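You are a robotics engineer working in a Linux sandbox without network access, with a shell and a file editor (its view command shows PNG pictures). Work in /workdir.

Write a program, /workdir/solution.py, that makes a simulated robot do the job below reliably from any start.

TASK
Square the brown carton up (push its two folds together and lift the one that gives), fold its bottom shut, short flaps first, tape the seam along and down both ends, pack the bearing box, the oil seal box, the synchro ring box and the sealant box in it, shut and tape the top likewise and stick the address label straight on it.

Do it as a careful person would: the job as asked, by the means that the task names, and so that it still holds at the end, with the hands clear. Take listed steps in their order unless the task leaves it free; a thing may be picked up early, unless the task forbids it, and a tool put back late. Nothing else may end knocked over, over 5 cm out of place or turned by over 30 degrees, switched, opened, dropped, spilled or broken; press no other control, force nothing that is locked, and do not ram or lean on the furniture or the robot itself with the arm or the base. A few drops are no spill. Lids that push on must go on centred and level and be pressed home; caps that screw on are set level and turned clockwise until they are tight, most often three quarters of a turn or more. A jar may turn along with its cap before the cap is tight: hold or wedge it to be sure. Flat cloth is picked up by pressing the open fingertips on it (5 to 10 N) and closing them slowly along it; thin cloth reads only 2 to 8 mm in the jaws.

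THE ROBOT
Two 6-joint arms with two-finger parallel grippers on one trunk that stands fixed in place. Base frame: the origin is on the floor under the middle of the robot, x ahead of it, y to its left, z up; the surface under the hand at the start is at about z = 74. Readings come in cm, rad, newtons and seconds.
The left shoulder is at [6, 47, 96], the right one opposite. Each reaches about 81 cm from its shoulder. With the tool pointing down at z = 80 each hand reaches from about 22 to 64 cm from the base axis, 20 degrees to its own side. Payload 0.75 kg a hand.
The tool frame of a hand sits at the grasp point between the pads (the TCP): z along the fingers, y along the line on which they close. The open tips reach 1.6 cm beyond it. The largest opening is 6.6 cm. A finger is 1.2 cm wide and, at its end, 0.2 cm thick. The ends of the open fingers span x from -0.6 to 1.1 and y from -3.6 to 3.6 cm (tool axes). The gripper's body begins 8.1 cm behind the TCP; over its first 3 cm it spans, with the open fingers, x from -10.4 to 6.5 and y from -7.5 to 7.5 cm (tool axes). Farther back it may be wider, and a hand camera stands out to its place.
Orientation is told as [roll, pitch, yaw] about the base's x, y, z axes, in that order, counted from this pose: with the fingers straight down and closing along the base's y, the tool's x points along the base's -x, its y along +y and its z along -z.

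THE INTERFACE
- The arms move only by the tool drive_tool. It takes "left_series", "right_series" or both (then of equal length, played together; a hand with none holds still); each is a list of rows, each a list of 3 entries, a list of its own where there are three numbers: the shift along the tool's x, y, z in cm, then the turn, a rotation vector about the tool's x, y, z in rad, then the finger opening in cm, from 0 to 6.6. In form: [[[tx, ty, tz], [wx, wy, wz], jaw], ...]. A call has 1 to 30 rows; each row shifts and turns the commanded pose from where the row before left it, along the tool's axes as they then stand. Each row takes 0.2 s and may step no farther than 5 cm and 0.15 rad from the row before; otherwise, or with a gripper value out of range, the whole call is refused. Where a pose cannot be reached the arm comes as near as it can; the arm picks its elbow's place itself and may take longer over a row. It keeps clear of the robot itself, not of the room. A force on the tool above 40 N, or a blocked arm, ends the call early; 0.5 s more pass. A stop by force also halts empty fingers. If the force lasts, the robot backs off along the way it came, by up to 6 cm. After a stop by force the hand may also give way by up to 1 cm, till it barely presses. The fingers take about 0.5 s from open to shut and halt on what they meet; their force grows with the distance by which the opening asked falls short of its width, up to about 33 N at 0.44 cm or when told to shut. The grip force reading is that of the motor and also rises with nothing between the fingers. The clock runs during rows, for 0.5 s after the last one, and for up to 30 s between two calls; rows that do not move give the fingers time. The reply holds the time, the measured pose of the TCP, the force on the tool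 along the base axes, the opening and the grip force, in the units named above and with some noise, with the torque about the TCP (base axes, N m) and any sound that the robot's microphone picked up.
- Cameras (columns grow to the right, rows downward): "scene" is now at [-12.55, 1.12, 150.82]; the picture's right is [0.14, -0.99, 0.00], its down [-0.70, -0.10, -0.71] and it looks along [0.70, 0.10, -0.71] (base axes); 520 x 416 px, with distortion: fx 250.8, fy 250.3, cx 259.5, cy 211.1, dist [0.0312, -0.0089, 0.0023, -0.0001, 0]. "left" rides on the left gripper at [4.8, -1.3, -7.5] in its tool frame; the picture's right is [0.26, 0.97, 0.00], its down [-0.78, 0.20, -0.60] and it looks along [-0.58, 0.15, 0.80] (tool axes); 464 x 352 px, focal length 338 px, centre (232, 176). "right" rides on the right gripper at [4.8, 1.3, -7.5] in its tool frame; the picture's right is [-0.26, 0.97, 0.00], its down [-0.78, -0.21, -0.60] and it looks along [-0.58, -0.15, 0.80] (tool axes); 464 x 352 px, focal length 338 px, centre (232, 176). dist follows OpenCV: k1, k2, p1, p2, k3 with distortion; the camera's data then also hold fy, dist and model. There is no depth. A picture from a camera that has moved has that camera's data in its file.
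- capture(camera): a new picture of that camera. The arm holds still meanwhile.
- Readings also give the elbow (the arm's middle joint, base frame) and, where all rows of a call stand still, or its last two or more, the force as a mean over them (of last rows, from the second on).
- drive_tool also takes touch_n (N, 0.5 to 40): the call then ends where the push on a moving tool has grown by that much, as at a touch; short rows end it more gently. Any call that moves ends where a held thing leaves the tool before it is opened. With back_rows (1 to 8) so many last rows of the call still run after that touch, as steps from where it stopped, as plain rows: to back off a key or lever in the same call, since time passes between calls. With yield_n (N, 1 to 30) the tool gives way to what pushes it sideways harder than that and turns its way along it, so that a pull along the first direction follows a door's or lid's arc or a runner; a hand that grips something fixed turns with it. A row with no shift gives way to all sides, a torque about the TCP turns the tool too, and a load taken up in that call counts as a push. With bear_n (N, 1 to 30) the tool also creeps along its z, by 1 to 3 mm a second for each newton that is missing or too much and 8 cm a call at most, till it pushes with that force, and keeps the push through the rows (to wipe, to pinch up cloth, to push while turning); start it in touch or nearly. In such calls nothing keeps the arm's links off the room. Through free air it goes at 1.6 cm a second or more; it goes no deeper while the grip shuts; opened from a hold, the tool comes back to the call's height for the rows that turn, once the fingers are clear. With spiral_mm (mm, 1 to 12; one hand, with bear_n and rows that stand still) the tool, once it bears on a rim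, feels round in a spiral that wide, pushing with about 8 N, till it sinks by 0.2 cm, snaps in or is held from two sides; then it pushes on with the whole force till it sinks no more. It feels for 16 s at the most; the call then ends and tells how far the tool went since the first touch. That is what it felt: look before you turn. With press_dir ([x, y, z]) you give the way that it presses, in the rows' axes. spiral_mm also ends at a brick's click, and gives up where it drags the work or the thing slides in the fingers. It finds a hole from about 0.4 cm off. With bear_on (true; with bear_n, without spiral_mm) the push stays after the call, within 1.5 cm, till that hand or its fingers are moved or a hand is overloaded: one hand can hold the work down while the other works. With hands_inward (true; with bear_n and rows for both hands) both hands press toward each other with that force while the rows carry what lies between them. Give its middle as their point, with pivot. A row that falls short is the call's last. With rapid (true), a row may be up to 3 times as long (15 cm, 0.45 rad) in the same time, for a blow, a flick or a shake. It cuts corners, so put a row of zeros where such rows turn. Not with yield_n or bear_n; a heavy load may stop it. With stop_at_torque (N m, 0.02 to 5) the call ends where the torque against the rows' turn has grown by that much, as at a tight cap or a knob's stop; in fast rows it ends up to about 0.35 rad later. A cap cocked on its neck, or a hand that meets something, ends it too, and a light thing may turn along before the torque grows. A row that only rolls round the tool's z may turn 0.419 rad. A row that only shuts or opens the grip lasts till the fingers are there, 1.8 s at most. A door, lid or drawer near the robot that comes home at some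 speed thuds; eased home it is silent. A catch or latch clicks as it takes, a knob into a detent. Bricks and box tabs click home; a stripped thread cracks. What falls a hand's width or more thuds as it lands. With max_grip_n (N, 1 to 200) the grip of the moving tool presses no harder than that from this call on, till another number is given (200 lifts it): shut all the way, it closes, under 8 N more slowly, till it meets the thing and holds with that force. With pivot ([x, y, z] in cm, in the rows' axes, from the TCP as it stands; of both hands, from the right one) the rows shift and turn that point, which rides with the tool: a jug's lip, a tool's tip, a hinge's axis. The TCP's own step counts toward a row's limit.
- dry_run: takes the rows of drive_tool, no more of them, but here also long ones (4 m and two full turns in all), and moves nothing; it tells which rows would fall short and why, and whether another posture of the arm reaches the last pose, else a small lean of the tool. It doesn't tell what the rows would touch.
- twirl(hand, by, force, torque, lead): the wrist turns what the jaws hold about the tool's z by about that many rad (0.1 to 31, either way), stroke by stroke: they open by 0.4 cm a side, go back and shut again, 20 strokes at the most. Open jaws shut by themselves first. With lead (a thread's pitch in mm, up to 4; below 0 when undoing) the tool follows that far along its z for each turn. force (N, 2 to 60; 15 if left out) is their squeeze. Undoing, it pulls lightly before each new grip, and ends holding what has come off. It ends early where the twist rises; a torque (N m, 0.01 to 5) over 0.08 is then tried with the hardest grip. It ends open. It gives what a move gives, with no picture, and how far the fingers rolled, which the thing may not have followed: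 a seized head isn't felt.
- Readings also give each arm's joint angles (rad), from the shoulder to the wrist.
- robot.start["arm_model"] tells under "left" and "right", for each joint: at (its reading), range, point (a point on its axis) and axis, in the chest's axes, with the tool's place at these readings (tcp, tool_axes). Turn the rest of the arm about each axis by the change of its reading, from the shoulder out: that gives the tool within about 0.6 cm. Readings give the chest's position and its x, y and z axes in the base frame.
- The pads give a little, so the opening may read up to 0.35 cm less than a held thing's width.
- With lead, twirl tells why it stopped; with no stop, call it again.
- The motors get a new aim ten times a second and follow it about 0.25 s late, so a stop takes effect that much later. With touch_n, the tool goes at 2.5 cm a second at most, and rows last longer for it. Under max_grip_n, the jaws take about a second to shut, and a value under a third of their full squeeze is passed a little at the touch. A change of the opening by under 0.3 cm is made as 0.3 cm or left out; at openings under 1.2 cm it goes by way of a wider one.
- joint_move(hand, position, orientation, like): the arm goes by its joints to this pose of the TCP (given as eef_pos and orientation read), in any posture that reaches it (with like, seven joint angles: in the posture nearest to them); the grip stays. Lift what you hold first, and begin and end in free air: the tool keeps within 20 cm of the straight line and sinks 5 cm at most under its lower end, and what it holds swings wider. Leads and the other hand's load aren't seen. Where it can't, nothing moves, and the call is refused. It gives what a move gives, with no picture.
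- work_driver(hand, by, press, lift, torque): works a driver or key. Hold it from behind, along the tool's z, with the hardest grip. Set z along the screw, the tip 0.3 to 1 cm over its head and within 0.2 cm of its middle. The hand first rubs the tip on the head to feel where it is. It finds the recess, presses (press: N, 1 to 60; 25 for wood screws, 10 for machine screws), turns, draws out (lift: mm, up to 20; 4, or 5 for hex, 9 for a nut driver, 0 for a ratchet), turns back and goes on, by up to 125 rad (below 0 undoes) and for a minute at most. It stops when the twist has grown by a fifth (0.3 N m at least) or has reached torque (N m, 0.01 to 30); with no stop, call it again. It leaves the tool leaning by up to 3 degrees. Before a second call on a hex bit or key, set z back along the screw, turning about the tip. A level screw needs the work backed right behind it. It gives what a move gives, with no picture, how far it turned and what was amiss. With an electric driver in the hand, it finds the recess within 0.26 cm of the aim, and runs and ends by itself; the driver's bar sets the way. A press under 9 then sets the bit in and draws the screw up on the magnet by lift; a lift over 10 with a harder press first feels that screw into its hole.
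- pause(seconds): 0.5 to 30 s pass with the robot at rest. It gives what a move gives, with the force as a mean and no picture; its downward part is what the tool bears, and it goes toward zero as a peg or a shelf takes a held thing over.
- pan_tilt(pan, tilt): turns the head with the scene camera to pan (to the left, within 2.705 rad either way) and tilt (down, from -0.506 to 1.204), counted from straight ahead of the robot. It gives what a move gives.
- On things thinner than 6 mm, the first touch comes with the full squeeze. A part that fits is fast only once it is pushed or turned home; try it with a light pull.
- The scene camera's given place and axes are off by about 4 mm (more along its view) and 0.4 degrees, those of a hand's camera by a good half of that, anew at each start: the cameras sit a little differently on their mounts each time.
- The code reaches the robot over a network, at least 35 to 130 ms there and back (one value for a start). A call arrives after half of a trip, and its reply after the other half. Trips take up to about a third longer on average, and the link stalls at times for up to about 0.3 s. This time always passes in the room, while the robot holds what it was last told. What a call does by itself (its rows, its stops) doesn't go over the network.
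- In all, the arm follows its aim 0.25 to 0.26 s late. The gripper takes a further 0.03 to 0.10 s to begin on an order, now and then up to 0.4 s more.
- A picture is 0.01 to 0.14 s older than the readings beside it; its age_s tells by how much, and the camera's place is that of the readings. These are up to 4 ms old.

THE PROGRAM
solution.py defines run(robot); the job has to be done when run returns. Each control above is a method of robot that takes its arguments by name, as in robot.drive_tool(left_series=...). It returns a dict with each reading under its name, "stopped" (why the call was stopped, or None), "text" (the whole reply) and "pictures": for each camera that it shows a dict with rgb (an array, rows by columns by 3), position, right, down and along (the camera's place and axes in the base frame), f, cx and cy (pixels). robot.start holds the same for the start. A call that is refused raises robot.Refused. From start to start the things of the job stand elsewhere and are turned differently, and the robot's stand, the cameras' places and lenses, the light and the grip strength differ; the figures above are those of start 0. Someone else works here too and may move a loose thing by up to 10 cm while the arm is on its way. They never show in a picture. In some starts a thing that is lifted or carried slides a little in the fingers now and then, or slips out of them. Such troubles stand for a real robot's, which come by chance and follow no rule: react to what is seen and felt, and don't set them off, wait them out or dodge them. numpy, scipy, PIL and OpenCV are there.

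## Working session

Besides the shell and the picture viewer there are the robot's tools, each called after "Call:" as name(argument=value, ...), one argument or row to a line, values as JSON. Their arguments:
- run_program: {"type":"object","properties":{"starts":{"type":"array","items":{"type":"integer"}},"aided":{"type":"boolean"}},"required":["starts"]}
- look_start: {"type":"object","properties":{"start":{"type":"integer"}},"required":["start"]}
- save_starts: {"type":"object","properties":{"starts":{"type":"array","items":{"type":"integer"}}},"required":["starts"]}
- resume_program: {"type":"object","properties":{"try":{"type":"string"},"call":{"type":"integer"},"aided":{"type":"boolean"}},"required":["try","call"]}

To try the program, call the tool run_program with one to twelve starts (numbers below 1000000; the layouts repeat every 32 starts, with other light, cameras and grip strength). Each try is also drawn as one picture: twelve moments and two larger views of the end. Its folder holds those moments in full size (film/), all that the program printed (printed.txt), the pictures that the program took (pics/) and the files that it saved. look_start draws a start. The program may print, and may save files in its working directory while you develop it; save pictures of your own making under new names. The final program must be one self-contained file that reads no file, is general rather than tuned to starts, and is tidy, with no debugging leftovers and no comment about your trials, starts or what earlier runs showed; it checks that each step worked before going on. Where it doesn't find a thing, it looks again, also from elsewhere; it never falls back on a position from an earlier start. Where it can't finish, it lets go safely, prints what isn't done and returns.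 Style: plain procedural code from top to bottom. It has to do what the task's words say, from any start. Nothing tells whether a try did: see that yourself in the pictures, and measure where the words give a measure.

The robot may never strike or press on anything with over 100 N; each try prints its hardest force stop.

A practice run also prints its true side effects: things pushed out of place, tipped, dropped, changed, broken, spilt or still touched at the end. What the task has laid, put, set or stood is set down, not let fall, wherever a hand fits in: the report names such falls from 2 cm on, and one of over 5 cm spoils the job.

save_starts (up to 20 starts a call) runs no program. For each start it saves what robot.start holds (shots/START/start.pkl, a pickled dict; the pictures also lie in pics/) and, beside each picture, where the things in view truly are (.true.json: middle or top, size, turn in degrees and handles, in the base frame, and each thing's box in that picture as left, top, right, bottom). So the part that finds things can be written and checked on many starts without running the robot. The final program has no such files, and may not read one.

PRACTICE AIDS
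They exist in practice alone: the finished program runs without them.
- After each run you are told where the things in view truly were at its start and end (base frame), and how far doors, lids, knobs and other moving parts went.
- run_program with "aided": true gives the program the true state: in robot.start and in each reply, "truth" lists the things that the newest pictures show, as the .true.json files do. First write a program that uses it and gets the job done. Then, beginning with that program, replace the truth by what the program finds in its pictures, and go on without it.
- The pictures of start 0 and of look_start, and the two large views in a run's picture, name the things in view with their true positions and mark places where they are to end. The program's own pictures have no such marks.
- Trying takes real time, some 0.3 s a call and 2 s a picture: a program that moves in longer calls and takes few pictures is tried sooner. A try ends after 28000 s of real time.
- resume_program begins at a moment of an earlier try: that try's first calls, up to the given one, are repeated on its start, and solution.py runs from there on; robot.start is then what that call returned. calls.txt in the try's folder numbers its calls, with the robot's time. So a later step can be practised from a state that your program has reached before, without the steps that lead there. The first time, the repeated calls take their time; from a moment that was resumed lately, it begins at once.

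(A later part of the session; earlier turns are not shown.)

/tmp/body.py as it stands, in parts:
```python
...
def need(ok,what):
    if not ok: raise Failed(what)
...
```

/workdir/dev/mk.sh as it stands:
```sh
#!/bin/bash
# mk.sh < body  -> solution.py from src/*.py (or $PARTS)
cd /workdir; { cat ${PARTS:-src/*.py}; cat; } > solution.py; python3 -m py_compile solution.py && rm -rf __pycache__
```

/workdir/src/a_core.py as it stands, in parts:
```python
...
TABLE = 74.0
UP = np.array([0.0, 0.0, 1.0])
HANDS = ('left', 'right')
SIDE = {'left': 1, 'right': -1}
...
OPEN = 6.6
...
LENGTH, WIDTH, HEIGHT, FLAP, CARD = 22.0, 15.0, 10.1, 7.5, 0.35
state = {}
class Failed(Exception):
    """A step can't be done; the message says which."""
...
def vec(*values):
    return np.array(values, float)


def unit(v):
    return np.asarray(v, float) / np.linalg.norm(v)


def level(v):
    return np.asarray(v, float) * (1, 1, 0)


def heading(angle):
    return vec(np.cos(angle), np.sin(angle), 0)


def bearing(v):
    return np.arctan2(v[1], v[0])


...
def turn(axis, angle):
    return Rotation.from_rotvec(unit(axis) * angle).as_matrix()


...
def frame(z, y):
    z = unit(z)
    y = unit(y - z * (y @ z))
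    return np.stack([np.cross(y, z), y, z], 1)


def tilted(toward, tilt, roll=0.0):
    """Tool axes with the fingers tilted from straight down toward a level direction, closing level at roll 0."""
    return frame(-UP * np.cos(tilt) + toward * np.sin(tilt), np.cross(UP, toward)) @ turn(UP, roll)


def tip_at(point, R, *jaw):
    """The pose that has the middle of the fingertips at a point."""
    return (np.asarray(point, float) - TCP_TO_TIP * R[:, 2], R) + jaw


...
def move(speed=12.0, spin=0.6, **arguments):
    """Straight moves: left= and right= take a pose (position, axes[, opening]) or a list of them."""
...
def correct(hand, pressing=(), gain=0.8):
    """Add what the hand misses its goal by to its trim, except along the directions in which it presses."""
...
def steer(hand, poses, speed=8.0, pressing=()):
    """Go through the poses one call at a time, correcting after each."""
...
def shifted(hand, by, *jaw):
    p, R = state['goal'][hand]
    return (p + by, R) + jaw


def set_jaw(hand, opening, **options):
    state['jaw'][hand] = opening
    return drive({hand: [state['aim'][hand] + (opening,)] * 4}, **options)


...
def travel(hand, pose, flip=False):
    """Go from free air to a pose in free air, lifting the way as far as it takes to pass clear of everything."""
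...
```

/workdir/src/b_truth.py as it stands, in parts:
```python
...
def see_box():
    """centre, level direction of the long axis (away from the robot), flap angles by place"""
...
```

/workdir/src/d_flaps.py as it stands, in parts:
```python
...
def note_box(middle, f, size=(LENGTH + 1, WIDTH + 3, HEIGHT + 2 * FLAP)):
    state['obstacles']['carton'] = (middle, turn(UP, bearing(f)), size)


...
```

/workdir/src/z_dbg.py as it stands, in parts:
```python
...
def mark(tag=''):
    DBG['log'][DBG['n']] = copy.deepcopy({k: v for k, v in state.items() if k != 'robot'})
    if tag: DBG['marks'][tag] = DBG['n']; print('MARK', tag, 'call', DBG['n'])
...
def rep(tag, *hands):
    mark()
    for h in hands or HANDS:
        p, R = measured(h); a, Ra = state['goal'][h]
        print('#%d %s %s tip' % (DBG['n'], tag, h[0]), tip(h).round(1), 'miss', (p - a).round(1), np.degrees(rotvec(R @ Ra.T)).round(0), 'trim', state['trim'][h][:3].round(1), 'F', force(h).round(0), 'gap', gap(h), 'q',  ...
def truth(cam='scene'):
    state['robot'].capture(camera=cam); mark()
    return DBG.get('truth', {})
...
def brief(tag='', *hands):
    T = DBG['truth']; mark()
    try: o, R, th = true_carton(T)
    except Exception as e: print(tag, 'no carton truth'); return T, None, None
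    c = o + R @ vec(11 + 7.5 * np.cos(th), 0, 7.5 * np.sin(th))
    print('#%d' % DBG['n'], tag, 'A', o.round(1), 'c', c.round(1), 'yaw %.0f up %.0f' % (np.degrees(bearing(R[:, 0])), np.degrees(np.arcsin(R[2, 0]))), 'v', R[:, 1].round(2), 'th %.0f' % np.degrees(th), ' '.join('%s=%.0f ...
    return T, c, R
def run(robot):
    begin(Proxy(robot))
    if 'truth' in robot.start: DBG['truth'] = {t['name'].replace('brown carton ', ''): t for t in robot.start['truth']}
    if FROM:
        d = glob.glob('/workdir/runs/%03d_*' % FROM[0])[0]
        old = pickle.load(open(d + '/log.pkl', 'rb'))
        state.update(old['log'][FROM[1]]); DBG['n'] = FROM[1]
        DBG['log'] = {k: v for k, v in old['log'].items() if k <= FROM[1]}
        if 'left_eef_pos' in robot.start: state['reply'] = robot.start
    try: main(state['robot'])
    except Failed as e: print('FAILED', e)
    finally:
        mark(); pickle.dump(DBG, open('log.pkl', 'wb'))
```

```bash
cd /workdir && cat src/c_open.py src/d_flaps.py src/e_tape.py; ls runs/075_start15 runs/075_start15/pics runs/075_start15/film
```

```text
# ---------------------------------------------------------------- squaring the carton up
# The tube lies on a long wall. A is the fold at its left end, u points from A along that wall, and the
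# short walls stand at the wall angle; the other fold, C, is the upper right corner.

HOOK = 5.0


def tube_corner(A, u, angle):
    return A + (LENGTH + WIDTH * np.cos(angle)) * u + (CARD + WIDTH * np.sin(angle)) * UP


def note_tube(A, u, angle):
    C = tube_corner(A, u, angle)
    state['obstacles']['carton'] = ((A + C) / 2, np.stack([u, np.cross(UP, u), UP], 1),
                                    ((C - A) @ u + 1, HEIGHT + 2 * FLAP, C[2] - TABLE + 1))


def backstop(point, u, tilt=0.33):
    """The left hand, shut, with the front edge of its tips over a point."""
    return tip_at(point - 0.6 * u, tilted(u, tilt), 0.0)


def hook(point, u, tilt=0.3, finger=1):
    """The right hand, open along the tube, with its outer (1) or inner (-1) fingertip at a point."""
    R = frame(-UP * np.cos(tilt) - u * np.sin(tilt), -u)
    return tip_at(point + finger * HOOK / 2 * R[:, 1], R, HOOK)


def pry():
    """Push the folds together, with the right fingertip as high as its crease, and lift that fold."""
    A, u, angle = see_tube()
    note_tube(A, u, angle)
    C = level(tube_corner(A, u, angle)) + TABLE * UP
    travel('left', backstop(A - 0.8 * u + 6 * UP, u))
    travel('right', hook(C + 1.5 * u + 6 * UP, u))
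    C = C + feel_table('right', hook(C + 1.5 * u, u)) * UP
    A = A - 0.8 * u + (feel_table('left', backstop(A - 0.8 * u, u)) - 0.1) * UP
    move(4, left=backstop(A, u))
    bias = -0.4
    for height in (0.85, 0.85, 0.85, 1.0, 1.0, 1.0, 0.7, 0.7, 0.7):
        steer('right', [hook(C + 1.2 * u + (height + bias) * UP, u)] * 3, 4)
        move(4, right=hook(C - 2.4 * u + (height + bias) * UP, u))
        miss = (measured('right')[0] - hook(C + height * UP, u)[0])[2]
        brief('contact h %.2f bias %.2f miss %.2f' % (height, bias, miss), *HANDS)
        if abs(miss) < 0.15:
            for push, lift in ((3.6, 0.5), (4.2, 3.0), (5.2, 4.0)):
                stopped = move(3, left=backstop(A + 0.3 * push * u, u), right=hook(C - push * u + (height + bias + lift) * UP, u))
                brief('push %.1f' % push, *HANDS); print(force('left').round(), force('right').round())
                if stopped:
                    break
            tube = see_tube()
            if tube[2] > 0.12:
                return tube
            move(6, left=backstop(A, u), right=hook(C + 1.2 * u + 3 * UP, u))
        bias = np.clip(bias - 0.8 * miss, -1.2, 0.5)
    raise Failed('the carton does not open')


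def raise_tube(A, u, angle):
    """Swing the walls past upright, the left hand backing fold A and shoving the tube clear of the board."""
    shove = max(s for s in np.arange(0, 13.0) if s == 0 or slack('left', *backstop(A + (s + 3) * u, u, 0.45)[:2]) > 0.03)
    print('shove', shove)
    for degrees, squeeze, share in ((25, 4.5, 0), (40, 3, 0), (50, 1.5, 0.3), (55, 1, 0.7), (62, 0.5, 1), (76, 0.5, 1), (90, 0.5, 1), (100, 0.5, 1)):
        angle, fold = np.radians(degrees), A + shove * share * u
        high = np.clip((degrees - 40) / 15, 0, 1)
        on_wall = fold + 2.5 * high * (np.cos(angle) * u + np.sin(angle) * UP) + 0.6 * u
        move(6, left=backstop(on_wall, u, np.interp(degrees, (40, 55, 76), (0.33, 0.55, 0.85))),
             right=hook(tube_corner(fold, u, angle) - squeeze * u - 0.4 * UP, u))
        correct('right', [u], 0.5)
        correct('left', [] if high else [UP], 0.5)
        brief('raise %.0f' % degrees, *HANDS)


def crease_tube():
    """Press the tube over to its stop, so that it springs back square."""
    A, u, angle = see_tube()
    on_top = lambda a, depth, tilt=0.1: hook(tube_corner(A, u, a) - (HOOK + 0.3) * u + (CARD - depth) * UP, u, tilt, -1)
    move(4, right=on_top(angle + 0.1, 0.8, 0.2)); brief('pressed', *HANDS); print(force('right'))
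    move(8, left=[shifted('left', 3.5 * UP - 4 * u), shifted('left', 15 * UP - 16 * u), shifted('left', 24 * UP - 24 * u)]); brief('left off', *HANDS)
    move(6, right=[on_top(a, 0.8) for a in np.linspace(angle + 0.1, np.radians(142), 5)[1:]]); brief('over', *HANDS); print(force('right'))
    move(6, right=[on_top(a, d) for a, d in zip(np.radians([130, 120, 110, 100, 92]), (0.8, 0.6, 0.3, 0, -0.5))]); brief('back', *HANDS)
    move(8, right=shifted('right', 7 * UP)); brief('free')


# ---------------------------------------------------------------- standing the carton up and turning it over
# A standing carton is given by its middle and by f, the level direction of its length, away from the robot.

def note_box(middle, f, size=(LENGTH + 1, WIDTH + 3, HEIGHT + 2 * FLAP)):
    state['obstacles']['carton'] = (middle, turn(UP, bearing(f)), size)


def work_place():
    """Where the carton stands for the job: between the board and the tape gun, where both hands reach it."""
    places = np.array([(42.5 + 0.25 * min(d, 10), -11 - d, TABLE) for d in np.arange(0, 20, 0.5)])
    rim = np.array([(x, y, 0) for x in np.arange(-12, 13, 2) for y in (-8, 8)] + [(x, y, 0) for x in (16, 20) for y in (-3, 3)])
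    room = np.full(len(places), 3.0)
    for name in ('board', 'gun', 'feeder'):
        middle, axes, size = state['obstacles'][name]
        outside = np.abs(level(places[:, None] + rim - middle) @ axes) - np.asarray(size) / 2
        room = np.minimum(room, np.linalg.norm(np.maximum(outside, 0), axis=2).min(1))
    return places[room.argmax()]


def stand_up(A, u):
    """Take the square tube by its upper bottom flap and stand it on its top flaps at the work place."""
    v = np.cross(UP, u)
    note_tube(A, u, np.pi / 2)
    reach = HEIGHT / 2 + FLAP
    tilt = 1.3
    R = tilted(v, tilt, -np.pi / 2)
    grip = vec(0, 0, WIDTH + 1.5 * CARD) - (2 * reach - 1.9) * v
    edge = A + LENGTH / 2 * u + reach * v
    travel('right', (edge + grip - 6.5 * R[:, 2], R, 5.0))
    steer('right', [(edge + grip - d * R[:, 2], R) for d in (4.5, 0)])
    set_jaw('right', 0); rep('pinch', 'right')
    place, route = state['place'], []
    for share in np.linspace(0, 1, 7)[1:]:
        pivot = edge + share * (place - (WIDTH / 2 + CARD) * v - edge) + 1.5 * min(1, 2 * share) * UP
        route.append((pivot + turn(-u, share * np.pi / 2) @ grip, tilted(v, tilt * (1 - share), -np.pi / 2)))
    p, R = route[-1]
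    for angle in np.linspace(0, -np.pi / 2 - bearing(v), 5)[1:]:
        route.append((place + turn(UP, angle) @ (p - place), turn(UP, angle) @ R))
    move(10, right=route); brief('up', 'right')
    correct('right')
    steer('right', [shifted('right', -0.8 * UP), shifted('right', -1.7 * UP)], 4); brief('down', 'right')
    set_jaw('right', 4.0)
    move(right=shifted('right', 7 * UP))


# ---------------------------------------------------------------- folding the flaps

def on_long_flap(hand, middle, f, degrees, press, along, lead=2.2, radius=FLAP):
    """Shut fingers lying over a long flap's edge (or, with no lead, on its face) at a fold angle."""
    out, angle = SIDE[hand] * np.cross(UP, f), np.radians(degrees)
    R = tilted(-out, 1.1)
    edge = (middle + along * f + (WIDTH / 2 - radius * np.sin(angle) + CARD * np.cos(angle)) * out
            + (HEIGHT / 2 + radius * np.cos(angle) + CARD * np.sin(angle) - press) * UP)
    return tip_at(edge + lead * (R[:, 2] - 0.3 * R[:, 0]) - 0.6 * R[:, 0], R, 0.0)


def crease_short_flaps(middle, f, splay):
    """Push each short flap far in, so that it springs back only part of the way; the left hand pins the carton."""
    for end in (1, -1):
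        pin = lambda press: on_long_flap('left', middle, f, splay, press, -6.5 * end, 1.6)
        hinge = middle + end * LENGTH / 2 * f + (HEIGHT / 2 - CARD) * UP
        R = tilted(end * f, 0.45, end * np.pi / 2)
        at = lambda inward, up: tip_at(hinge - end * inward * f + up * UP, R, 0.0)
        if end > 0:
            travel('left', pin(-5))
            travel('right', at(-2, 11.5))
        else:
            move(left=[shifted('left', 5 * UP), pin(-4)], right=at(-2, 13))
        steer('left', [pin(-2.5), pin(-1.2)])
        move(5, left=pin(1.8))
        steer('right', [at(-2, 10), at(-2, 8.5)], 12)
        move(8, right=[at(*p) for p in ((-1.8, 6.6), (0, 6), (1.5, 5.0), (3, 3.6), (4.1, 1.6), (4.4, 0), (4.2, -1.8), (3.8, -3.8))])
        brief('deep', *HANDS)
        move(right=at(4.3, 13))


def tuck_short_flaps(middle, f, splay):
    """Hold both short flaps down with the open right hand while the left folds its long flap over them."""
    R = tilted(f, 0.62, np.pi / 2)
    top = middle + HEIGHT / 2 * UP
    holding = lambda up, far: tip_at(top + far * f - 3 * np.cross(UP, f) + up * UP - 3.45 * R[:, 1], R, OPEN)
    left = lambda degrees, press: on_long_flap('left', middle, f, degrees, press, 6.5, 1.6 + degrees / 150)
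    travel('right', holding(12, 5.7))
    steer('right', [holding(8, 5.7), holding(5, 5.7)])
    steer('right', [holding(1.5, 5.4), holding(-0.3, 5.2), holding(-0.3, 5.2)], 5); brief('hold', *HANDS)
    move(5, left=[left(a, 2) for a in np.linspace(splay, 50, 5)[1:]]); brief('left', *HANDS)
    move(8, right=holding(16, 5)); brief('out', *HANDS)
    move(5, left=[left(a, 2) for a in (65, 80, 90)]); brief('down', *HANDS)
    move(8, left=[left(70, 0), left(55, -2), left(45, -5)])


def close_long_flaps(middle, f, start):
    """Fold the right long flap, then the left one, whose finger ends holding both."""
    left = lambda degrees, press: on_long_flap('left', middle, f, degrees, press, -4, 1.9)
    right = lambda degrees, press, *face: on_long_flap('right', middle, f, degrees, press, 4, *face)
    travel('right', right(start, -5))
    steer('left', [left(42, -4), left(42, -2)])
    steer('right', [right(start, -3), right(start, -1.5)])
    move(5, left=[left(42, 1), left(50, 2)], right=[right(start, 0), right(start, 1.5)])
    move(5, right=[right(a, 2) for a in np.linspace(start, 90, 7)[1:]]); brief('right', *HANDS)
    move(8, right=[right(70, 0), right(55, -2), right(50, -4.5), right(47, -4, 0, 5.7)]); brief('hop', *HANDS)
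    move(5, right=[right(a, press, 0, 5.7) for a, press in ((47, 0.5), (60, 1.2), (75, 1.5), (90, 1.5))]); brief('face', *HANDS)
    move(5, left=[left(a, press) for a, press in ((60, 2), (75, 2.5), (90, 4))]); brief('both', *HANDS)
    move(8, right=right(90, -8, 0, 5))
    bear_down('left', left(90, -0.3))


# ---------------------------------------------------------------- taping
# The gun's frame has its origin in the roller, x from the handle toward the roller and z along the roller.
# state['grip'] is the right hand's pose in that frame.

GRIP_ON_HANDLE = (vec(-18.4, 3.3, -0.7), POINTING_DOWN)
ROLLER_RADIUS, GUN_HALF_WIDTH = 1.2, 2.9


def with_gun(roller, G, *jaw):
    return (roller + G @ state['grip'][0], G @ state['grip'][1]) + jaw


def gun_tipped(degrees, lift=0.0):
    """The hand's pose with the gun at its place, tipped up on its roller end by so much."""
    roller, G = state['gun']
    angle = np.radians(degrees)
    H = G @ turn((0, 1, 0), angle) @ turn((1, 0, 0), angle)
    rest = 1.3 * np.sqrt(1 - H[2, 2] ** 2) - GUN_HALF_WIDTH + lift
    return with_gun(roller + rest * UP + GUN_HALF_WIDTH * H[:, 2], H)


def gun_over(middle, f, along, up, lean=10, aside=0.0):
    """The hand's pose with the roller so far along and over the seam, and the gun leaning toward the robot."""
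    angle = np.radians(lean)
    x, y = f * np.sin(angle) - UP * np.cos(angle), f * np.cos(angle) + UP * np.sin(angle)
    roller = middle + along * f + (HEIGHT / 2 + CARD + up) * UP + aside * np.cross(UP, f)
    return with_gun(roller, np.stack([x, y, np.cross(x, y)], 1))


def take_gun(middle, f):
    state['grip'] = GRIP_ON_HANDLE
    travel('right', gun_tipped(0, 11) + (5.5,))
    steer('right', [gun_tipped(0, lift) for lift in (5, 4, 1.5, 0)])
    set_jaw('right', 0)
    steer('right', [gun_tipped(degrees) for degrees in (12, 24, 36, 48)])
    beyond = gun_over(middle, f, 15, 5)
    move(10, right=[gun_tipped(62, 5), with_gun(level(state['gun'][0]) * 0.7 + level(middle + 15 * f) * 0.3 + 92 * UP, beyond[1] @ state['grip'][1].T), beyond])
    correct('right')
    state['grip'] = see_gun_in_hand()


def put_gun_back(middle, f):
    G = gun_over(middle, f, 0, 0, 25)[1] @ state['grip'][1].T
    move(10, right=[gun_over(middle, f, -15, 4, 40, -15), with_gun(level(state['gun'][0]) + vec(-14, 5, 88), G), gun_tipped(48, 5)])
    state['grip'] = GRIP_ON_HANDLE
    correct('right')
    steer('right', [gun_tipped(48, 2)] + [gun_tipped(degrees, 0.3) for degrees in (48, 36, 24, 12, 0)])
    set_jaw('right', 5.5)
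    move(right=shifted('right', 12 * UP))


def lay_tape(middle, f):
    """Roll tape up the far wall, along the seam and down the near wall, while the left hand holds the carton."""
    at = lambda *place: gun_over(middle, f, *place)
    roll = lambda *places: steer('right', [at(*place) for place in places], 5)
    st = lambda tag: tape_st(tag, middle + 5.4 * UP, f)
    roll((14.5, 2), (14.5, -2), (14.5, -4), (14.5, -5), (14.5, -5)); st('beside')
    roll((13.2, -5), (12, -5), (11, -5)); st('wall')
    roll((11, -4), (11, -3), (11, -2), (11, -1), (11, 0)); st('up')
    roll((11, 0.6), (10.3, 0.9, 12), (9.3, 0.8, 14), (8.3, 0.6, 16)); st('over')
    roll((7, 0.4, 18), (5.5, 0.3, 20), (4, 0.2, 22), (2.5, 0.2, 22), (1, 0.2, 22)); st('top')
    n = np.cross(UP, f)
    beside = lambda up: tip_at(middle - 3 * f + 5.8 * n + (HEIGHT / 2 + CARD + up) * UP, tilted(-n, 1.2))
    move(6, left=[shifted('left', 6 * UP), beside(7), beside(0)])
    steer('left', [beside(0)], 5); st('left on'); rep('', 'left')
    roll((-1, 0.2, 22), (-3, 0.2, 22), (-5, 0.2, 22), (-7, 0.2, 22), (-9, 0.2, 22), (-11, 0.4, 22)); st('top')
    roll((-13, 1, 24), (-15, 1.2, 28), (-16, 0.5, 36)); st('past')
    roll((-16, -1, 45), (-16, -2.5, 55), (-16, -2.5, 55)); st('lean')
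    roll((-14, -2.5, 55), (-12.8, -2.5, 55), (-11.6, -2.5, 55)); st('wall')
    roll((-11.4, -3.5, 55), (-11.4, -4.5, 55), (-11.4, -5.5, 55), (-11.4, -6.5, 55)); st('down'); truth()
    roll((-11.8, -6.5, 45), (-12.2, -6.5, 35), (-12.5, -6.5, 28)); st('cut'); truth()
    roll((-15, -6, 35), (-17, -5, 40, -4), (-17, -3, 40, -12)); st('away'); truth()
runs/075_start15:
calls.txt
film
film.png
log.pkl
pics
printed.txt
solution.py

runs/075_start15/film:
00_79s.png
01_90s.png
02_108s.png
03_123s.png
04_130s.png
05_155s.png
06_167s.png
07_186s.png
08_211s.png
09_232s.png
10_256s.png
11_260s.png

runs/075_start15/pics:
120_scene.json
120_scene.png
139_scene.json
139_scene.png
155_right.json
155_right.png
156_scene.json
156_scene.png
204_scene.json
204_scene.png
208_scene.json
208_scene.png
212_scene.json
212_scene.png
224_scene.json
224_scene.png
```

```bash
cd /workdir && cat dev/mont.py; cat runs/075_start15/printed.txt | tail -50; sed -n '/^def main/,$p' runs/075_start15/solution.py; P=runs/075_start15/pics; CROP=150,90,400,290 SS=3 python3 dev/mont.py 2 1 $P/204_scene.png $P/208_scene.png $P/212_scene.png $P/224_scene.png
```

```text
import sys,glob
from PIL import Image,ImageDraw
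# usage: mont.py cols scale files...   (hand pictures are turned upright with env ROT=1)
import os
cols=int(sys.argv[1]); sc=float(sys.argv[2]); fs=sys.argv[3:]
ims=[]
crop=os.environ.get('CROP')
for f in fs:
    im=Image.open(f).convert('RGB')
    if os.environ.get('ROT') and ('left' in f or 'right' in f): im=im.rotate(180)
    if crop and ('scene' in f or 'film' in f): im=im.crop(tuple(map(int,crop.split(','))))
    s=sc*(float(os.environ.get('SS',1)) if ('scene' in f or 'film' in f) else 1)
    im=im.resize((int(im.width*s),int(im.height*s)),Image.LANCZOS)
    ImageDraw.Draw(im).text((3,3),os.path.basename(f)[:-4],fill=(255,0,255))
    ims.append(im)
w=max(i.width for i in ims);h=max(i.height for i in ims)
rows=(len(ims)+cols-1)//cols
W=Image.new('RGB',(w*min(cols,len(ims)),h*rows))
for k,im in enumerate(ims): W.paste(im,((k%cols)*w,(k//cols)*h))
W.save(os.environ.get('OUT','/workdir/pics/a.png')); print(W.size)
#92 tucked A [53.1 -5.3 86.6] c [ 41.4 -12.2  86.6] yaw 177 up -0 v [ 0.  0. -1.] th 87 frontB=44 leftB=89 rightB=84
#102 right A [52.8 -5.  86.6] c [ 41.2 -11.6  86.6] yaw 175 up -0 v [ 0.  0. -1.] th 90 backB=90 frontB=40 frontT=4 leftB=92 rightB=90 l [ 37.4 -12.1  96.8] r [45.7 -9.6 91.4]
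#103 hop A [52.6 -5.6 86.6] c [ 40.9 -12.1  86.6] yaw 175 up 0 v [-0.  0. -1.] th 90 backB=45 frontB=41 leftB=86 rightB=87 l [ 37.3 -12.1  96.8] r [ 45.6 -15.5  99.1]
#104 face A [52.7 -5.5 86.6] c [ 41.  -12.   86.6] yaw 175 up -0 v [ 0.  0. -1.] th 90 backB=90 frontB=41 leftB=90 rightB=90 l [ 37.4 -12.1  96.8] r [ 45.7 -13.8  92. ]
#105 both A [52.7 -5.3 86.6] c [ 41.  -11.8  86.6] yaw 175 up -0 v [ 0.  0. -1.] th 90 backB=90 frontB=81 leftB=90 rightB=90 l [ 37.1 -14.4  92.3] r [ 45.7 -13.9  92. ]
#107 held A [52.7 -5.4 86.6] c [ 41.  -11.8  86.6] yaw 175 up 0 v [-0. -0. -1.] th 90 backB=82 frontB=81 leftB=89 rightB=89 l [ 37.1 -14.5  92.4]
MARK held call 107
#121 OUT OF REACH ['right hand out of reach, approached as far as the arm can: row 4 (row 4: joint 5 at its end (1 is at the shoulder); short by 0.9 cm and 0.035 rad)']
grip [-18.03   3.12  -1.23] tau 6.0
MARK hover call 123
#129 beside nom [14.3  0.  -5.2] true [14.9  0.3 -5.1] trim [ 0.2  0.4 -0.5] gap 2.16 box [ 0.1 -0.2] [89, 87]
#132 wall nom [12.  -0.4 -4.9] true [12.5  0.  -4.7] trim [-0.3  0.6  1.4] gap 2.16 box [ 0.1 -0.2] [90, 87]
#137 up nom [10.3  0.4  0.3] true [11.2  0.9  0.5] trim [-0.6  1.   1.7] gap 2.16 box [-0.6 -0.1] [90, 87]
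#141 over nom [8.3 0.1 1.2] true [9.2 0.7 1.4] trim [0.1 0.4 0.6] gap 2.16 box [-0.6 -0.1] [90, 88]
#146 top nom [1.3 0.2 0.6] true [2.2 0.5 1. ] trim [ 0.1  0.5 -1. ] gap 2.16 box [-0.6 -0.1] [90, 90]
#148 left on nom [1.2 0.2 0.6] true [2.3 0.5 1. ] trim [ 0.1  0.5 -1. ] gap 2.16 box [-0.6 -0.1] [90, 90]
#148  l tip [38.8 -5.8 91.5] miss [ 0.2  0.  -0.6] [-3. -1.  1.] trim [-0.   0.1 -1.1] F [-2.  1. 11.] gap 0.0 q [-0.8  0.7  1.6 -1.7  0.8  2.2]
#154 top nom [-11.2  -0.    0.2] true [-8.9  0.4  1. ] trim [-0.   0.6 -1.4] gap 2.27 box [-0.6 -0.1] [90, 90]
#157 past nom [-16.4  -0.3  -0.3] true [-15.7   0.   -0. ] trim [0.3 0.3 1.2] gap 2.16 box [-0.6 -0.1] [90, 90]
#159 OUT OF REACH ['right hand out of reach, approached as far as the arm can: row 4 (row 4: joint 4 at its end (1 is at the shoulder); short by 1.1 cm and 0.035 rad)']
#159 lean nom [-15.7   0.1  -1.8] true [-14.6   0.1  -1.5] trim [0. 0. 0.] gap 2.16 box [-0.6 -0.1] [90, 90]
#162 wall nom [-11.7  -0.4  -3. ] true [-12.   -0.4  -4.2] trim [1.  0.2 0.5] gap 2.3 box [ 0.7 -0.1] [90, 90]
#166 down nom [-10.9  -0.1  -6.2] true [-11.4  -0.8  -7.5] trim [ 0.7 -0.3 -0.2] gap 2.34 box [ 1.3 -0.1] [90, 90]
#170 cut nom [-12.6   0.2  -6.2] true [-14.1  -0.1  -6.6] trim [ 1.1 -0.2  0.6] gap 2.34 box [ 1.4 -0.1] [90, 90]
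#174 away nom [-16.8 -12.   -2.8] true [-18.3 -12.3  -3.8] trim [-0.1 -0.2  0.3] gap 2.34 box [ 1.4 -0.1] [90, 90]
MARK taped call 175
MARK back call 185
{'name': 'red tape gun', 'centre': [45.3, -40.2, 76.9], 'size': [30.7, 12.5, 5.8], 'yaw': 0.0, 'tilt': 0, 'foot_top_z': [74.0, 79.8], 'handles': [[36.0, -42.0, 76.9]]}
def main(robot):
    c,f,fl=see_box(); brief('tucked'); need(fl['left']>.5,'tuck')
    close_long_flaps(c,f,0); brief('held','left'); mark('held')
    c,f,fl=see_box(); note_box(c-3.5*UP,f,(23,17,18.5)); need(fl['left']>1.38,'close')
    take_gun(c,f); mark('hover')
    lay_tape(c,f); mark('taped')
    move(left=shifted('left',10*UP))
    put_gun_back(c,f); mark('back'); print(truth().get('red tape gun'))
(1500, 1200)
```

View /workdir/pics/a.png

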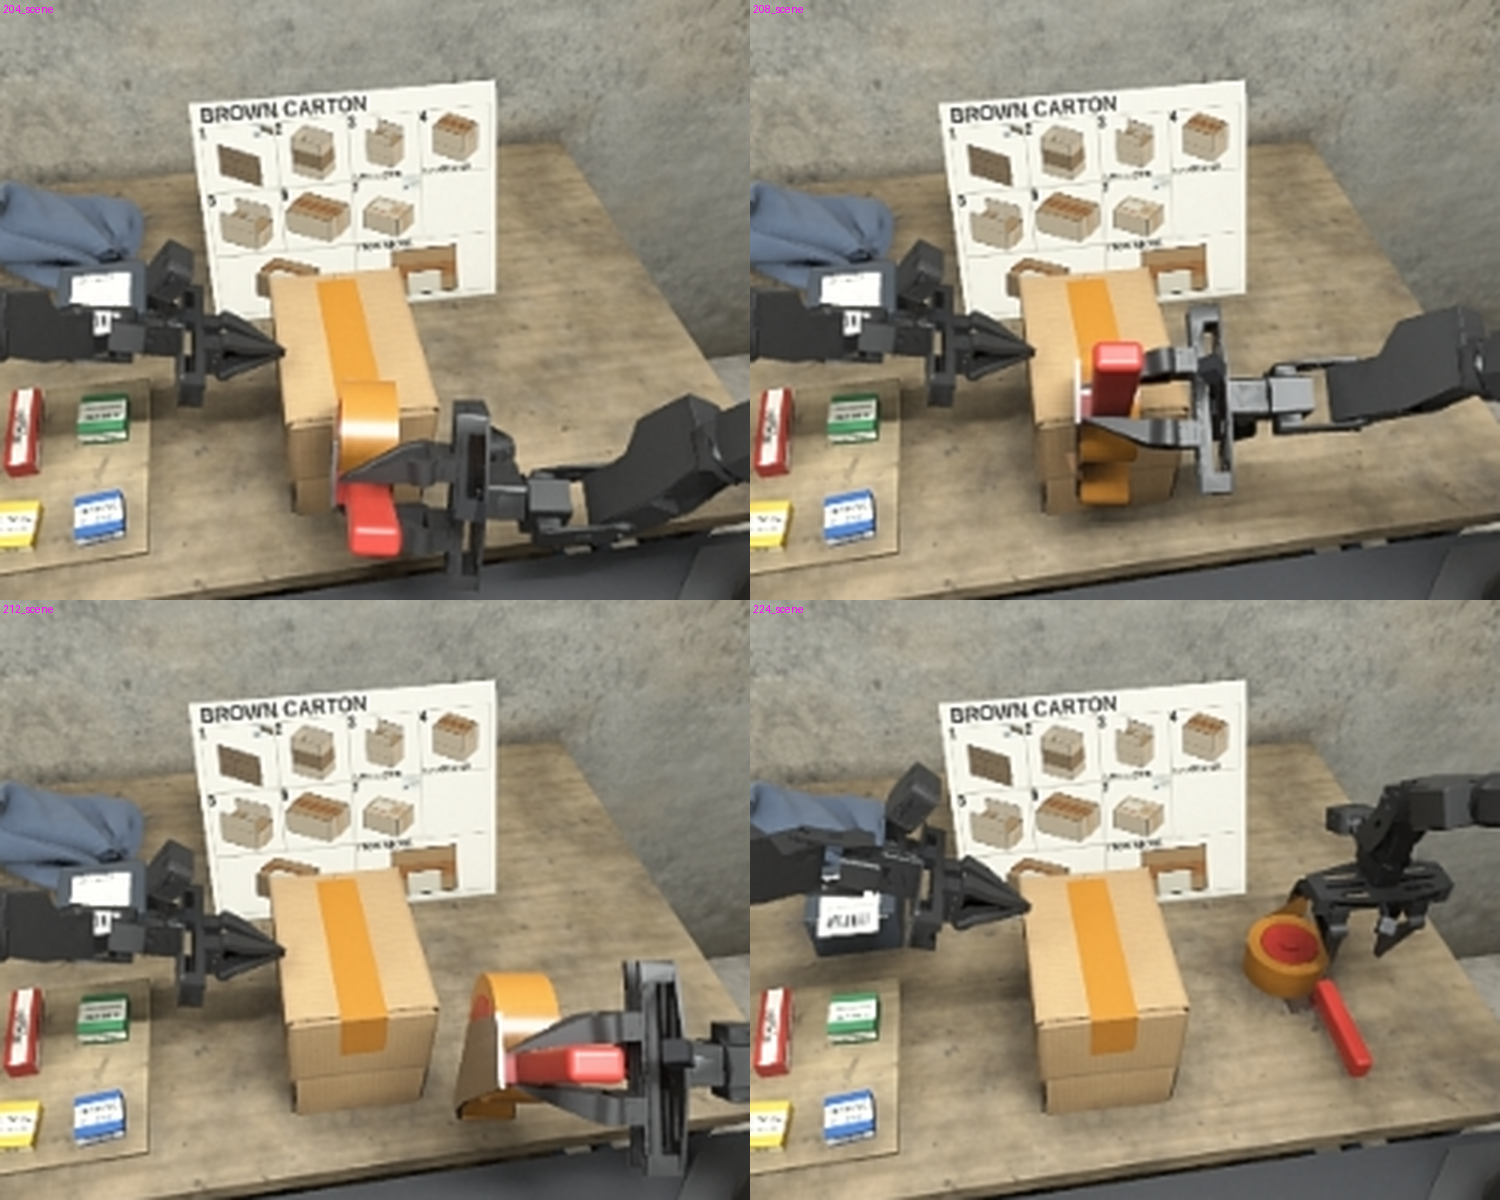

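```bash
cd /workdir && sed -n '/^def main/,$p' runs/064_start15/solution.py; tail -40 runs/064_start15/printed.txt; cat dev/lib.py; python3 dev/layouts.py | head -40
```

```text
def main(robot):
    T,c,R=brief()
    f=-R[:,0]; n=np.cross(UP,f); q=c+.5*UP-2.5*f
    off={h:np.zeros(3) for h in HANDS}
    def H(h,d,x,z,roll,pit=4):
        s=1 if h=='left' else -1; zz=-s*n
        return tip_pose(q+s*n*(7.85+d)+z*UP+x*f,frame(zz,np.cross(UP,zz))@turn(UP,s*np.radians(roll))@turn([0,1,0],np.radians(pit)))
    def B(p,gain=.7,**k):
        G={h:H(h,*p) for h in HANDS}
        move(**{h:(G[h][0]+off[h],G[h][1],6.6) for h in HANDS},**k)
        for h in HANDS:
            e=G[h][0]-measured(h)[0]; off[h]=np.clip(off[h]+gain*(e-n*(e@n)),-5,5)
    for h in HANDS: swing(h,*H(h,4,0,6,0))
    B((3,0,0,0),speed=10); B((0.3,0,0,0),speed=10); rep('at')
    off['left']-=1.5*f; off['right']-=.7*f
    B((-3,0,0,0),speed=5); rep('sq'); brief()
    B((-3,0,4,0),speed=8); B((-3,0,8,0),speed=8); rep('up'); brief()
    B((-3,3,8,-45)); B((-3,6,6,-90)); rep('90'); brief()
    B((-3,6,2,-90),speed=5); B((-3,6,0,-90),speed=5); rep('down'); brief()
    for h in HANDS: off[h]*=0
    B((0,6,1,-90),speed=5); B((4,6,1,-90),speed=8); B((4,6,16,-90)); T,c,R=brief('free'); mark('free')
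    v=R[:,1]; f=-unit(v*vec(1,1,0)); n=np.cross(UP,f); az=np.arctan2(f[1],f[0])
    R0=tilted('right',az,np.radians(70)); g=c-10.6*f-7.68*n
    swing('right',g-7*R0[:,2],R0); servo('right',[(g-4*R0[:,2],R0),(g,R0)],speed=8); rep('at','right'); jaws('right',0,4); rep('pinch','right')
    E=c+5.4*f; E[2]=74; E1=vec(41-11.35,-14,74)
    P=[]
    for k in np.linspace(0,1,7)[1:]:
        Q=turn(n,k*np.pi/2); Y=turn(UP,-az*k); P.append((E+(E1-E)*k+.7*UP+Y@Q@(g-E),Y@Q@R0))
    for i in (0,2,4):
        servo('right',P[i:i+2],speed=10); brief()
    nudge('right',-1*UP); jaws('right',5); nudge('right',8*UP,speed=10); brief('up'); mark('upright')
#234  c [ 40.4 -13.9  86.6] yaw -177 v [-0.  0. -1.] th 88 backB=90 frontB=90 rightB=90 
#238 at l tip [37.2 -5.5 86.8] err [-0.4  0.4 -1. ] [ 1.  0. -0.] F [-4.  6.  3.] gap 6.59 q [ 1.7  2.3  1.  -2.7] 
#238 at r tip [ 38.1 -22.3  87. ] err [-0.5 -0.1 -0.3] [-0.  1.  0.] F [-6. -1.  4.] gap 6.55 q [ 2.1  1.6  1.5 -2.8] 
#239 sq l tip [39.6 -6.5 86.9] err [ 3.2  2.7 -1.1] [1. 1. 4.] F [-7. 26.  8.] gap 6.59 q [ 1.6  2.3  1.  -2.7] 
#239 sq r tip [ 39.6 -21.5  87. ] err [ 1.6 -2.6 -0.4] [-0.  1. -4.] F [  4. -19.  -1.] gap 6.59 q [ 2.1  1.7  1.5 -2.8] 
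#240  c [ 42.4 -14.   86.6] yaw 178 v [-0.  0. -1.] th 88 backB=90 frontB=90 rightB=90 
#242 up l tip [38.6 -6.5 94.7] err [ 4.7  2.9 -2.6] [2. 1. 5.] F [ 7. 11. -6.] gap 6.55 q [ 1.7  2.3  0.8 -2.5] 
#242 up r tip [ 38.6 -21.5  94.9] err [ 1.9 -2.6 -1.1] [-0.  1. -4.] F [  7. -17.  -6.] gap 6.59 q [ 2.2  1.6  1.4 -2.6] 
#243  c [ 41.2 -14.1  94.6] yaw 178 v [-0.01 -0.01 -1.  ] th 88 backB=90 frontB=90 rightB=90 
#245 90 l tip [42.3 -6.8 92.5] err [ 2.7  2.3 -2.2] [2. 1. 3.] F [-10.  20.   2.] gap 6.59 q [ 1.5  2.1  1.  -0.8] 
#245 90 r tip [ 44.4 -21.1  93.4] err [ 1.5 -2.5 -0.4] [-0.  1. -4.] F [ -6. -14.   4.] gap 6.59 q [ 1.9  1.6  1.5 -0.9] 
#246  c [ 43.7 -13.7  92.8] yaw -115 v [-1.   -0.06 -0.02] th 88 backB=90 frontB=90 leftB=90 
#248 down l tip [43.2 -6.7 86.8] err [ 2.1  2.3 -2.6] [3. 1. 2.] F [-9. 19.  1.] gap 6.59 q [ 1.4  2.1  1.  -0.9] 
#248 down r tip [ 44.4 -21.2  87.5] err [ 1.6 -2.6  0. ] [ 0.  1. -4.] F [ -5. -13.   8.] gap 6.59 q [ 1.9  1.6  1.5 -1. ] 
#249  c [ 44.2 -13.6  86.9] yaw -104 v [-1.    0.   -0.01] th 88 backB=90 frontB=90 leftB=90 
#253 free c [ 43.8 -13.4  85.4] yaw -90 v [-1.  0.  0.] th 88 backB=90 frontB=90 leftB=90 
MARK free call 253
#256 at r tip [ 21.6 -17.6  91.5] err [-10.6   2.7  11.5] [ 42. 111.  28.] F [5. 2. 5.] gap 6.59 q [2.1 0.9 1.3 0.1] 
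#257 pinch r tip [ 21.  -16.9  92.8] err [-11.3   3.4  12.8] [ 43. 111.  31.] F [-3. -1. 21.] gap 0.83 q [2.1 0.9 1.3 0.1] 
#259  c [36.6 -9.5 89. ] yaw -179 v [-0.91  0.05 -0.42] th 88 backB=90 backT=2 frontB=90 leftT=4 rightT=8 
#261  c [38.1 -6.  91. ] yaw -108 v [-0.99  0.06 -0.15] th 88 backB=90 backT=2 frontB=90 rightT=11 
#263  c [ 51.1 -11.3  81.9] yaw -100 v [-0.98  0.18 -0.  ] th 88 backB=90 frontB=90 rightT=6 
#267 up c [ 51.1 -11.3  81.9] yaw -100 v [-0.98  0.18 -0.  ] th 88 backB=90 frontB=90 rightT=6 
MARK upright call 267
import glob
for f in sorted(glob.glob('/workdir/src/*.py')): exec(open(f).read())
0 A [40.  5.] yaw -66 dL 54 C [ 55. -29.] B (array([43., 27.]), 19.0) G None lab [65. 17.]
1 A [39.  4.] yaw -75 dL 55 C [ 49. -32.] B (array([39., 28.]), -9.0) G None lab [58. 22.]
2 A [46.  1.] yaw -92 dL 62 C [ 45. -36.] B (array([43., 20.]), 169.0) G None lab [67. 13.]
3 A [33. -0.] yaw -68 dL 54 C [ 47. -34.] B (array([42., 22.]), 66.0) G None lab [64. 17.]
4 A [37. -1.] yaw -65 dL 57 C [ 53. -35.] B (array([44., 25.]), 21.0) G None lab [64.  9.]
5 A [43. -2.] yaw -105 dL 61 C [ 33. -38.] B (array([44., 21.]), 152.0) G None lab [64.  8.]
6 A [ 42. -15.] yaw -78 dL 72 C [ 50. -51.] B None G None lab [ 63. -11.]
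7 A [33.  5.] yaw -91 dL 50 C [ 33. -32.] B (array([40., 23.]), 175.0) G None lab [59.  9.]
8 A [45.  6.] yaw -99 dL 57 C [ 40. -31.] B (array([51., 22.]), -89.0) G None lab [70. 18.]
9 A [ 42. -16.] yaw -90 dL 73 C [ 42. -54.] B (array([38.,  4.]), 178.0) G None lab [63. -7.]
10 A [42.  2.] yaw -72 dL 57 C [ 53. -33.] B (array([42., 22.]), -45.0) G None lab [64. 13.]
11 A [41. 12.] yaw -100 dL 50 C [ 35. -25.] B (array([40., 25.]), 87.0) G None lab [62. 16.]
12 A [49. -4.] yaw -98 dL 67 C [ 44. -41.] B (array([40., 15.]), -88.0) G (array([ 44., -50.]), -9.0) lab [62. 11.]
13 A [40.  2.] yaw -83 dL 56 C [ 44. -35.] B (array([39., 23.]), 12.0) G None lab [59. 12.]
14 A [33. -3.] yaw -60 dL 57 C [ 52. -35.] B (array([41., 20.]), -87.0) G (array([ 42., -45.]), -3.0) lab [61. 17.]
15 A [43.  8.] yaw -90 dL 53 C [ 42. -29.] B (array([42., 22.]), -90.0) G None lab [63. 18.]
16 A [40.  3.] yaw -89 dL 55 C [ 41. -33.] B (array([42., 16.]), -93.0) G None lab [66.  9.]
17 A [41.  1.] yaw -81 dL 58 C [ 47. -35.] B (array([45., 22.]), 157.0) G None lab [65. 10.]
18 A [41. -8.] yaw -94 dL 65 C [ 38. -45.] B (array([41., 12.]), 159.0) G None lab [63.  5.]
19 A [40. -2.] yaw -102 dL 60 C [ 32. -39.] B (array([41., 15.]), -8.0) G None lab [59.  8.]
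20 A [46. -2.] yaw -113 dL 63 C [ 32. -36.] B (array([41., 17.]), -91.0) G None lab [61. 12.]
21 A [48. -2.] yaw -108 dL 64 C [ 37. -37.] B (array([44., 20.]), 94.0) G None lab [63. 11.]
22 A [48.  4.] yaw -99 dL 60 C [ 42. -33.] B (array([43., 17.]), -91.0) G None lab [63. 12.]
23 A [ 43. -19.] yaw -104 dL 75 C [ 34. -55.] B (array([42.,  3.]), 114.0) G None lab [ 65. -10.]
24 A [40.  1.] yaw -86 dL 57 C [ 43. -36.] B (array([38., 23.]), -17.0) G None lab [59.  8.]
25 A [44.  2.] yaw -102 dL 59 C [ 36. -34.] B (array([42., 17.]), -89.0) G None lab [63. 13.]
26 A [ 36. -16.] yaw -85 dL 70 C [ 39. -53.] B (array([39.,  8.]), -90.0) G None lab [60. -7.]
27 A [32. -5.] yaw -54 dL 58 C [ 54. -35.] B (array([42., 14.]), -103.0) G None lab [62. 13.]
28 A [ 36. -20.] yaw -65 dL 73 C [ 52. -53.] B (array([41.,  5.]), 130.0) G (array([ 43., -63.]), -1.0) lab [ 65. -12.]
29 A [43.  2.] yaw -85 dL 58 C [ 46. -35.] B (array([43., 23.]), -62.0) G None lab [65.  9.]
30 A [45.  2.] yaw -93 dL 59 C [ 43. -35.] B (array([45., 21.]), 31.0) G None lab [69. 17.]
31 A [49.  3.] yaw -101 dL 61 C [ 42. -33.] B (array([41., 19.]), 83.0) G None lab [61. 17.]
```

```bash
cd /workdir
python3 - <<'EOF'
s=open('src/d_flaps.py').read()
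new='''

def clamping(hand, middle, f, out, ahead, up, roll):
    """An open hand, level, with its fingertips so far out from a long wall of the standing carton."""
    toward = -SIDE[hand] * np.cross(UP, f)
    R = frame(toward, np.cross(UP, toward)) @ turn(UP, -SIDE[hand] * np.radians(roll)) @ turn((0, 1, 0), 0.07)
    return tip_at(middle + (1.3 + up) * UP + (ahead - 3.3) * f - (WIDTH / 2 + CARD + out) * toward, R, OPEN)


def tip_on_end(middle, f):
    """Lift the carton between both hands and set it on its far end, with the open top toward the robot."""
    def both(speed, *place):
        move(speed, **{hand: clamping(hand, middle, f, *place) for hand in HANDS})
        for hand in HANDS:
            correct(hand, [np.cross(UP, f)], 0.7)

    for hand in HANDS:
        travel(hand, clamping(hand, middle, f, 4, 0, 6, 0))
    both(10, 3, 0, 0, 0)
    both(10, 0.3, 0, 0, 0)
    state['trim']['left'][:3] -= 1.5 * f
    state['trim']['right'][:3] -= 0.7 * f
    both(5, -3, 0, 0, 0); brief('squeezed', *HANDS)
    for place in ((0, 4, 0), (0, 8, 0), (3, 8, 45), (6, 6, 90)):
        both(8, -3, *place); brief('lift', *HANDS)
    both(5, -3, 6, 2, 90)
    both(5, -3, 6, 0.2, 90); brief('down', *HANDS)
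    for hand in HANDS:
        state['trim'][hand] *= 0.5
    both(5, 0, 6, 0.8, 90); brief('open', *HANDS)
    both(8, 4, 6, 1.5, 90)
    both(12, 4, 6, 16, 90); brief('free')


def set_upright(middle, f, place):
    """Take the carton, which stands on its end, by its right flap and roll it on to its bottom."""
    n = np.cross(UP, f)
    note_box(middle - FLAP / 2 * f, f, (HEIGHT + FLAP + 1, WIDTH + 1, LENGTH + 1))
    R = tilted(f, 1.22)
    grip = middle - (HEIGHT / 2 + FLAP - 1.9) * f - (WIDTH + CARD) / 2 * n
    travel('right', (grip - 7 * R[:, 2], R, 5.0))
    steer('right', [(grip - d * R[:, 2], R) for d in (4.5, 0)])
    set_jaw('right', 0); rep('pinch', 'right')
    edge = level(middle) + (HEIGHT / 2 + CARD) * f + TABLE * UP
    route = []
    for share in np.linspace(0, 1, 7)[1:]:
        Q = turn(UP, -share * bearing(f)) @ turn(n, share * np.pi / 2)
        pivot = edge + share * (place - (LENGTH / 2 + CARD) * heading(0) - edge) + 1.5 * min(1, 3 * share) * UP
        route.append((pivot + Q @ (grip - edge), Q @ R))
    for i in (0, 2, 4):
        move(10, right=route[i:i + 2]); brief('roll', 'right')
    correct('right')
    steer('right', [shifted('right', -0.8 * UP), shifted('right', -1.7 * UP)], 4); brief('down', 'right')
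    set_jaw('right', 4.0)
    move(right=shifted('right', 7 * UP))


# ---------------------------------------------------------------- folding the flaps
'''
s=s.replace('''

# ---------------------------------------------------------------- folding the flaps
''',new)
open('src/d_flaps.py','w').write(s)
s=open('src/z_dbg.py').read()
s=s.replace("def run(robot):","def need(ok, what):\n    if not ok: raise Failed(what)\ndef run(robot):")
open('src/z_dbg.py','w').write(s)
EOF
dev/mk.sh <<'EOF'
FROM=(75,185)
def main(robot):
    c,f,fl=see_box(); note_box(c-3.5*UP,f,(23,17,18.5))
    tip_on_end(c,f); mark('on end')
    T,c,R=brief(); need(abs(R[2,1])<.2,'tip')
    f=-unit(level(R[:,1]))
    set_upright(c,f,vec(43,-20,74)); brief('upright'); mark('upright'); truth()
EOF
```

```text
(no output)
```

Call:
resume_program(
  try="075",
  call=185,
  aided=true,
)

```text
refused: try: one of 064_start15, 065_start15, 066_start15, 067_start15, 068_start15, 069_start15, 070_start15, 071_start15, 072_start15, 073_start15, 074_start15, 075_start15
```

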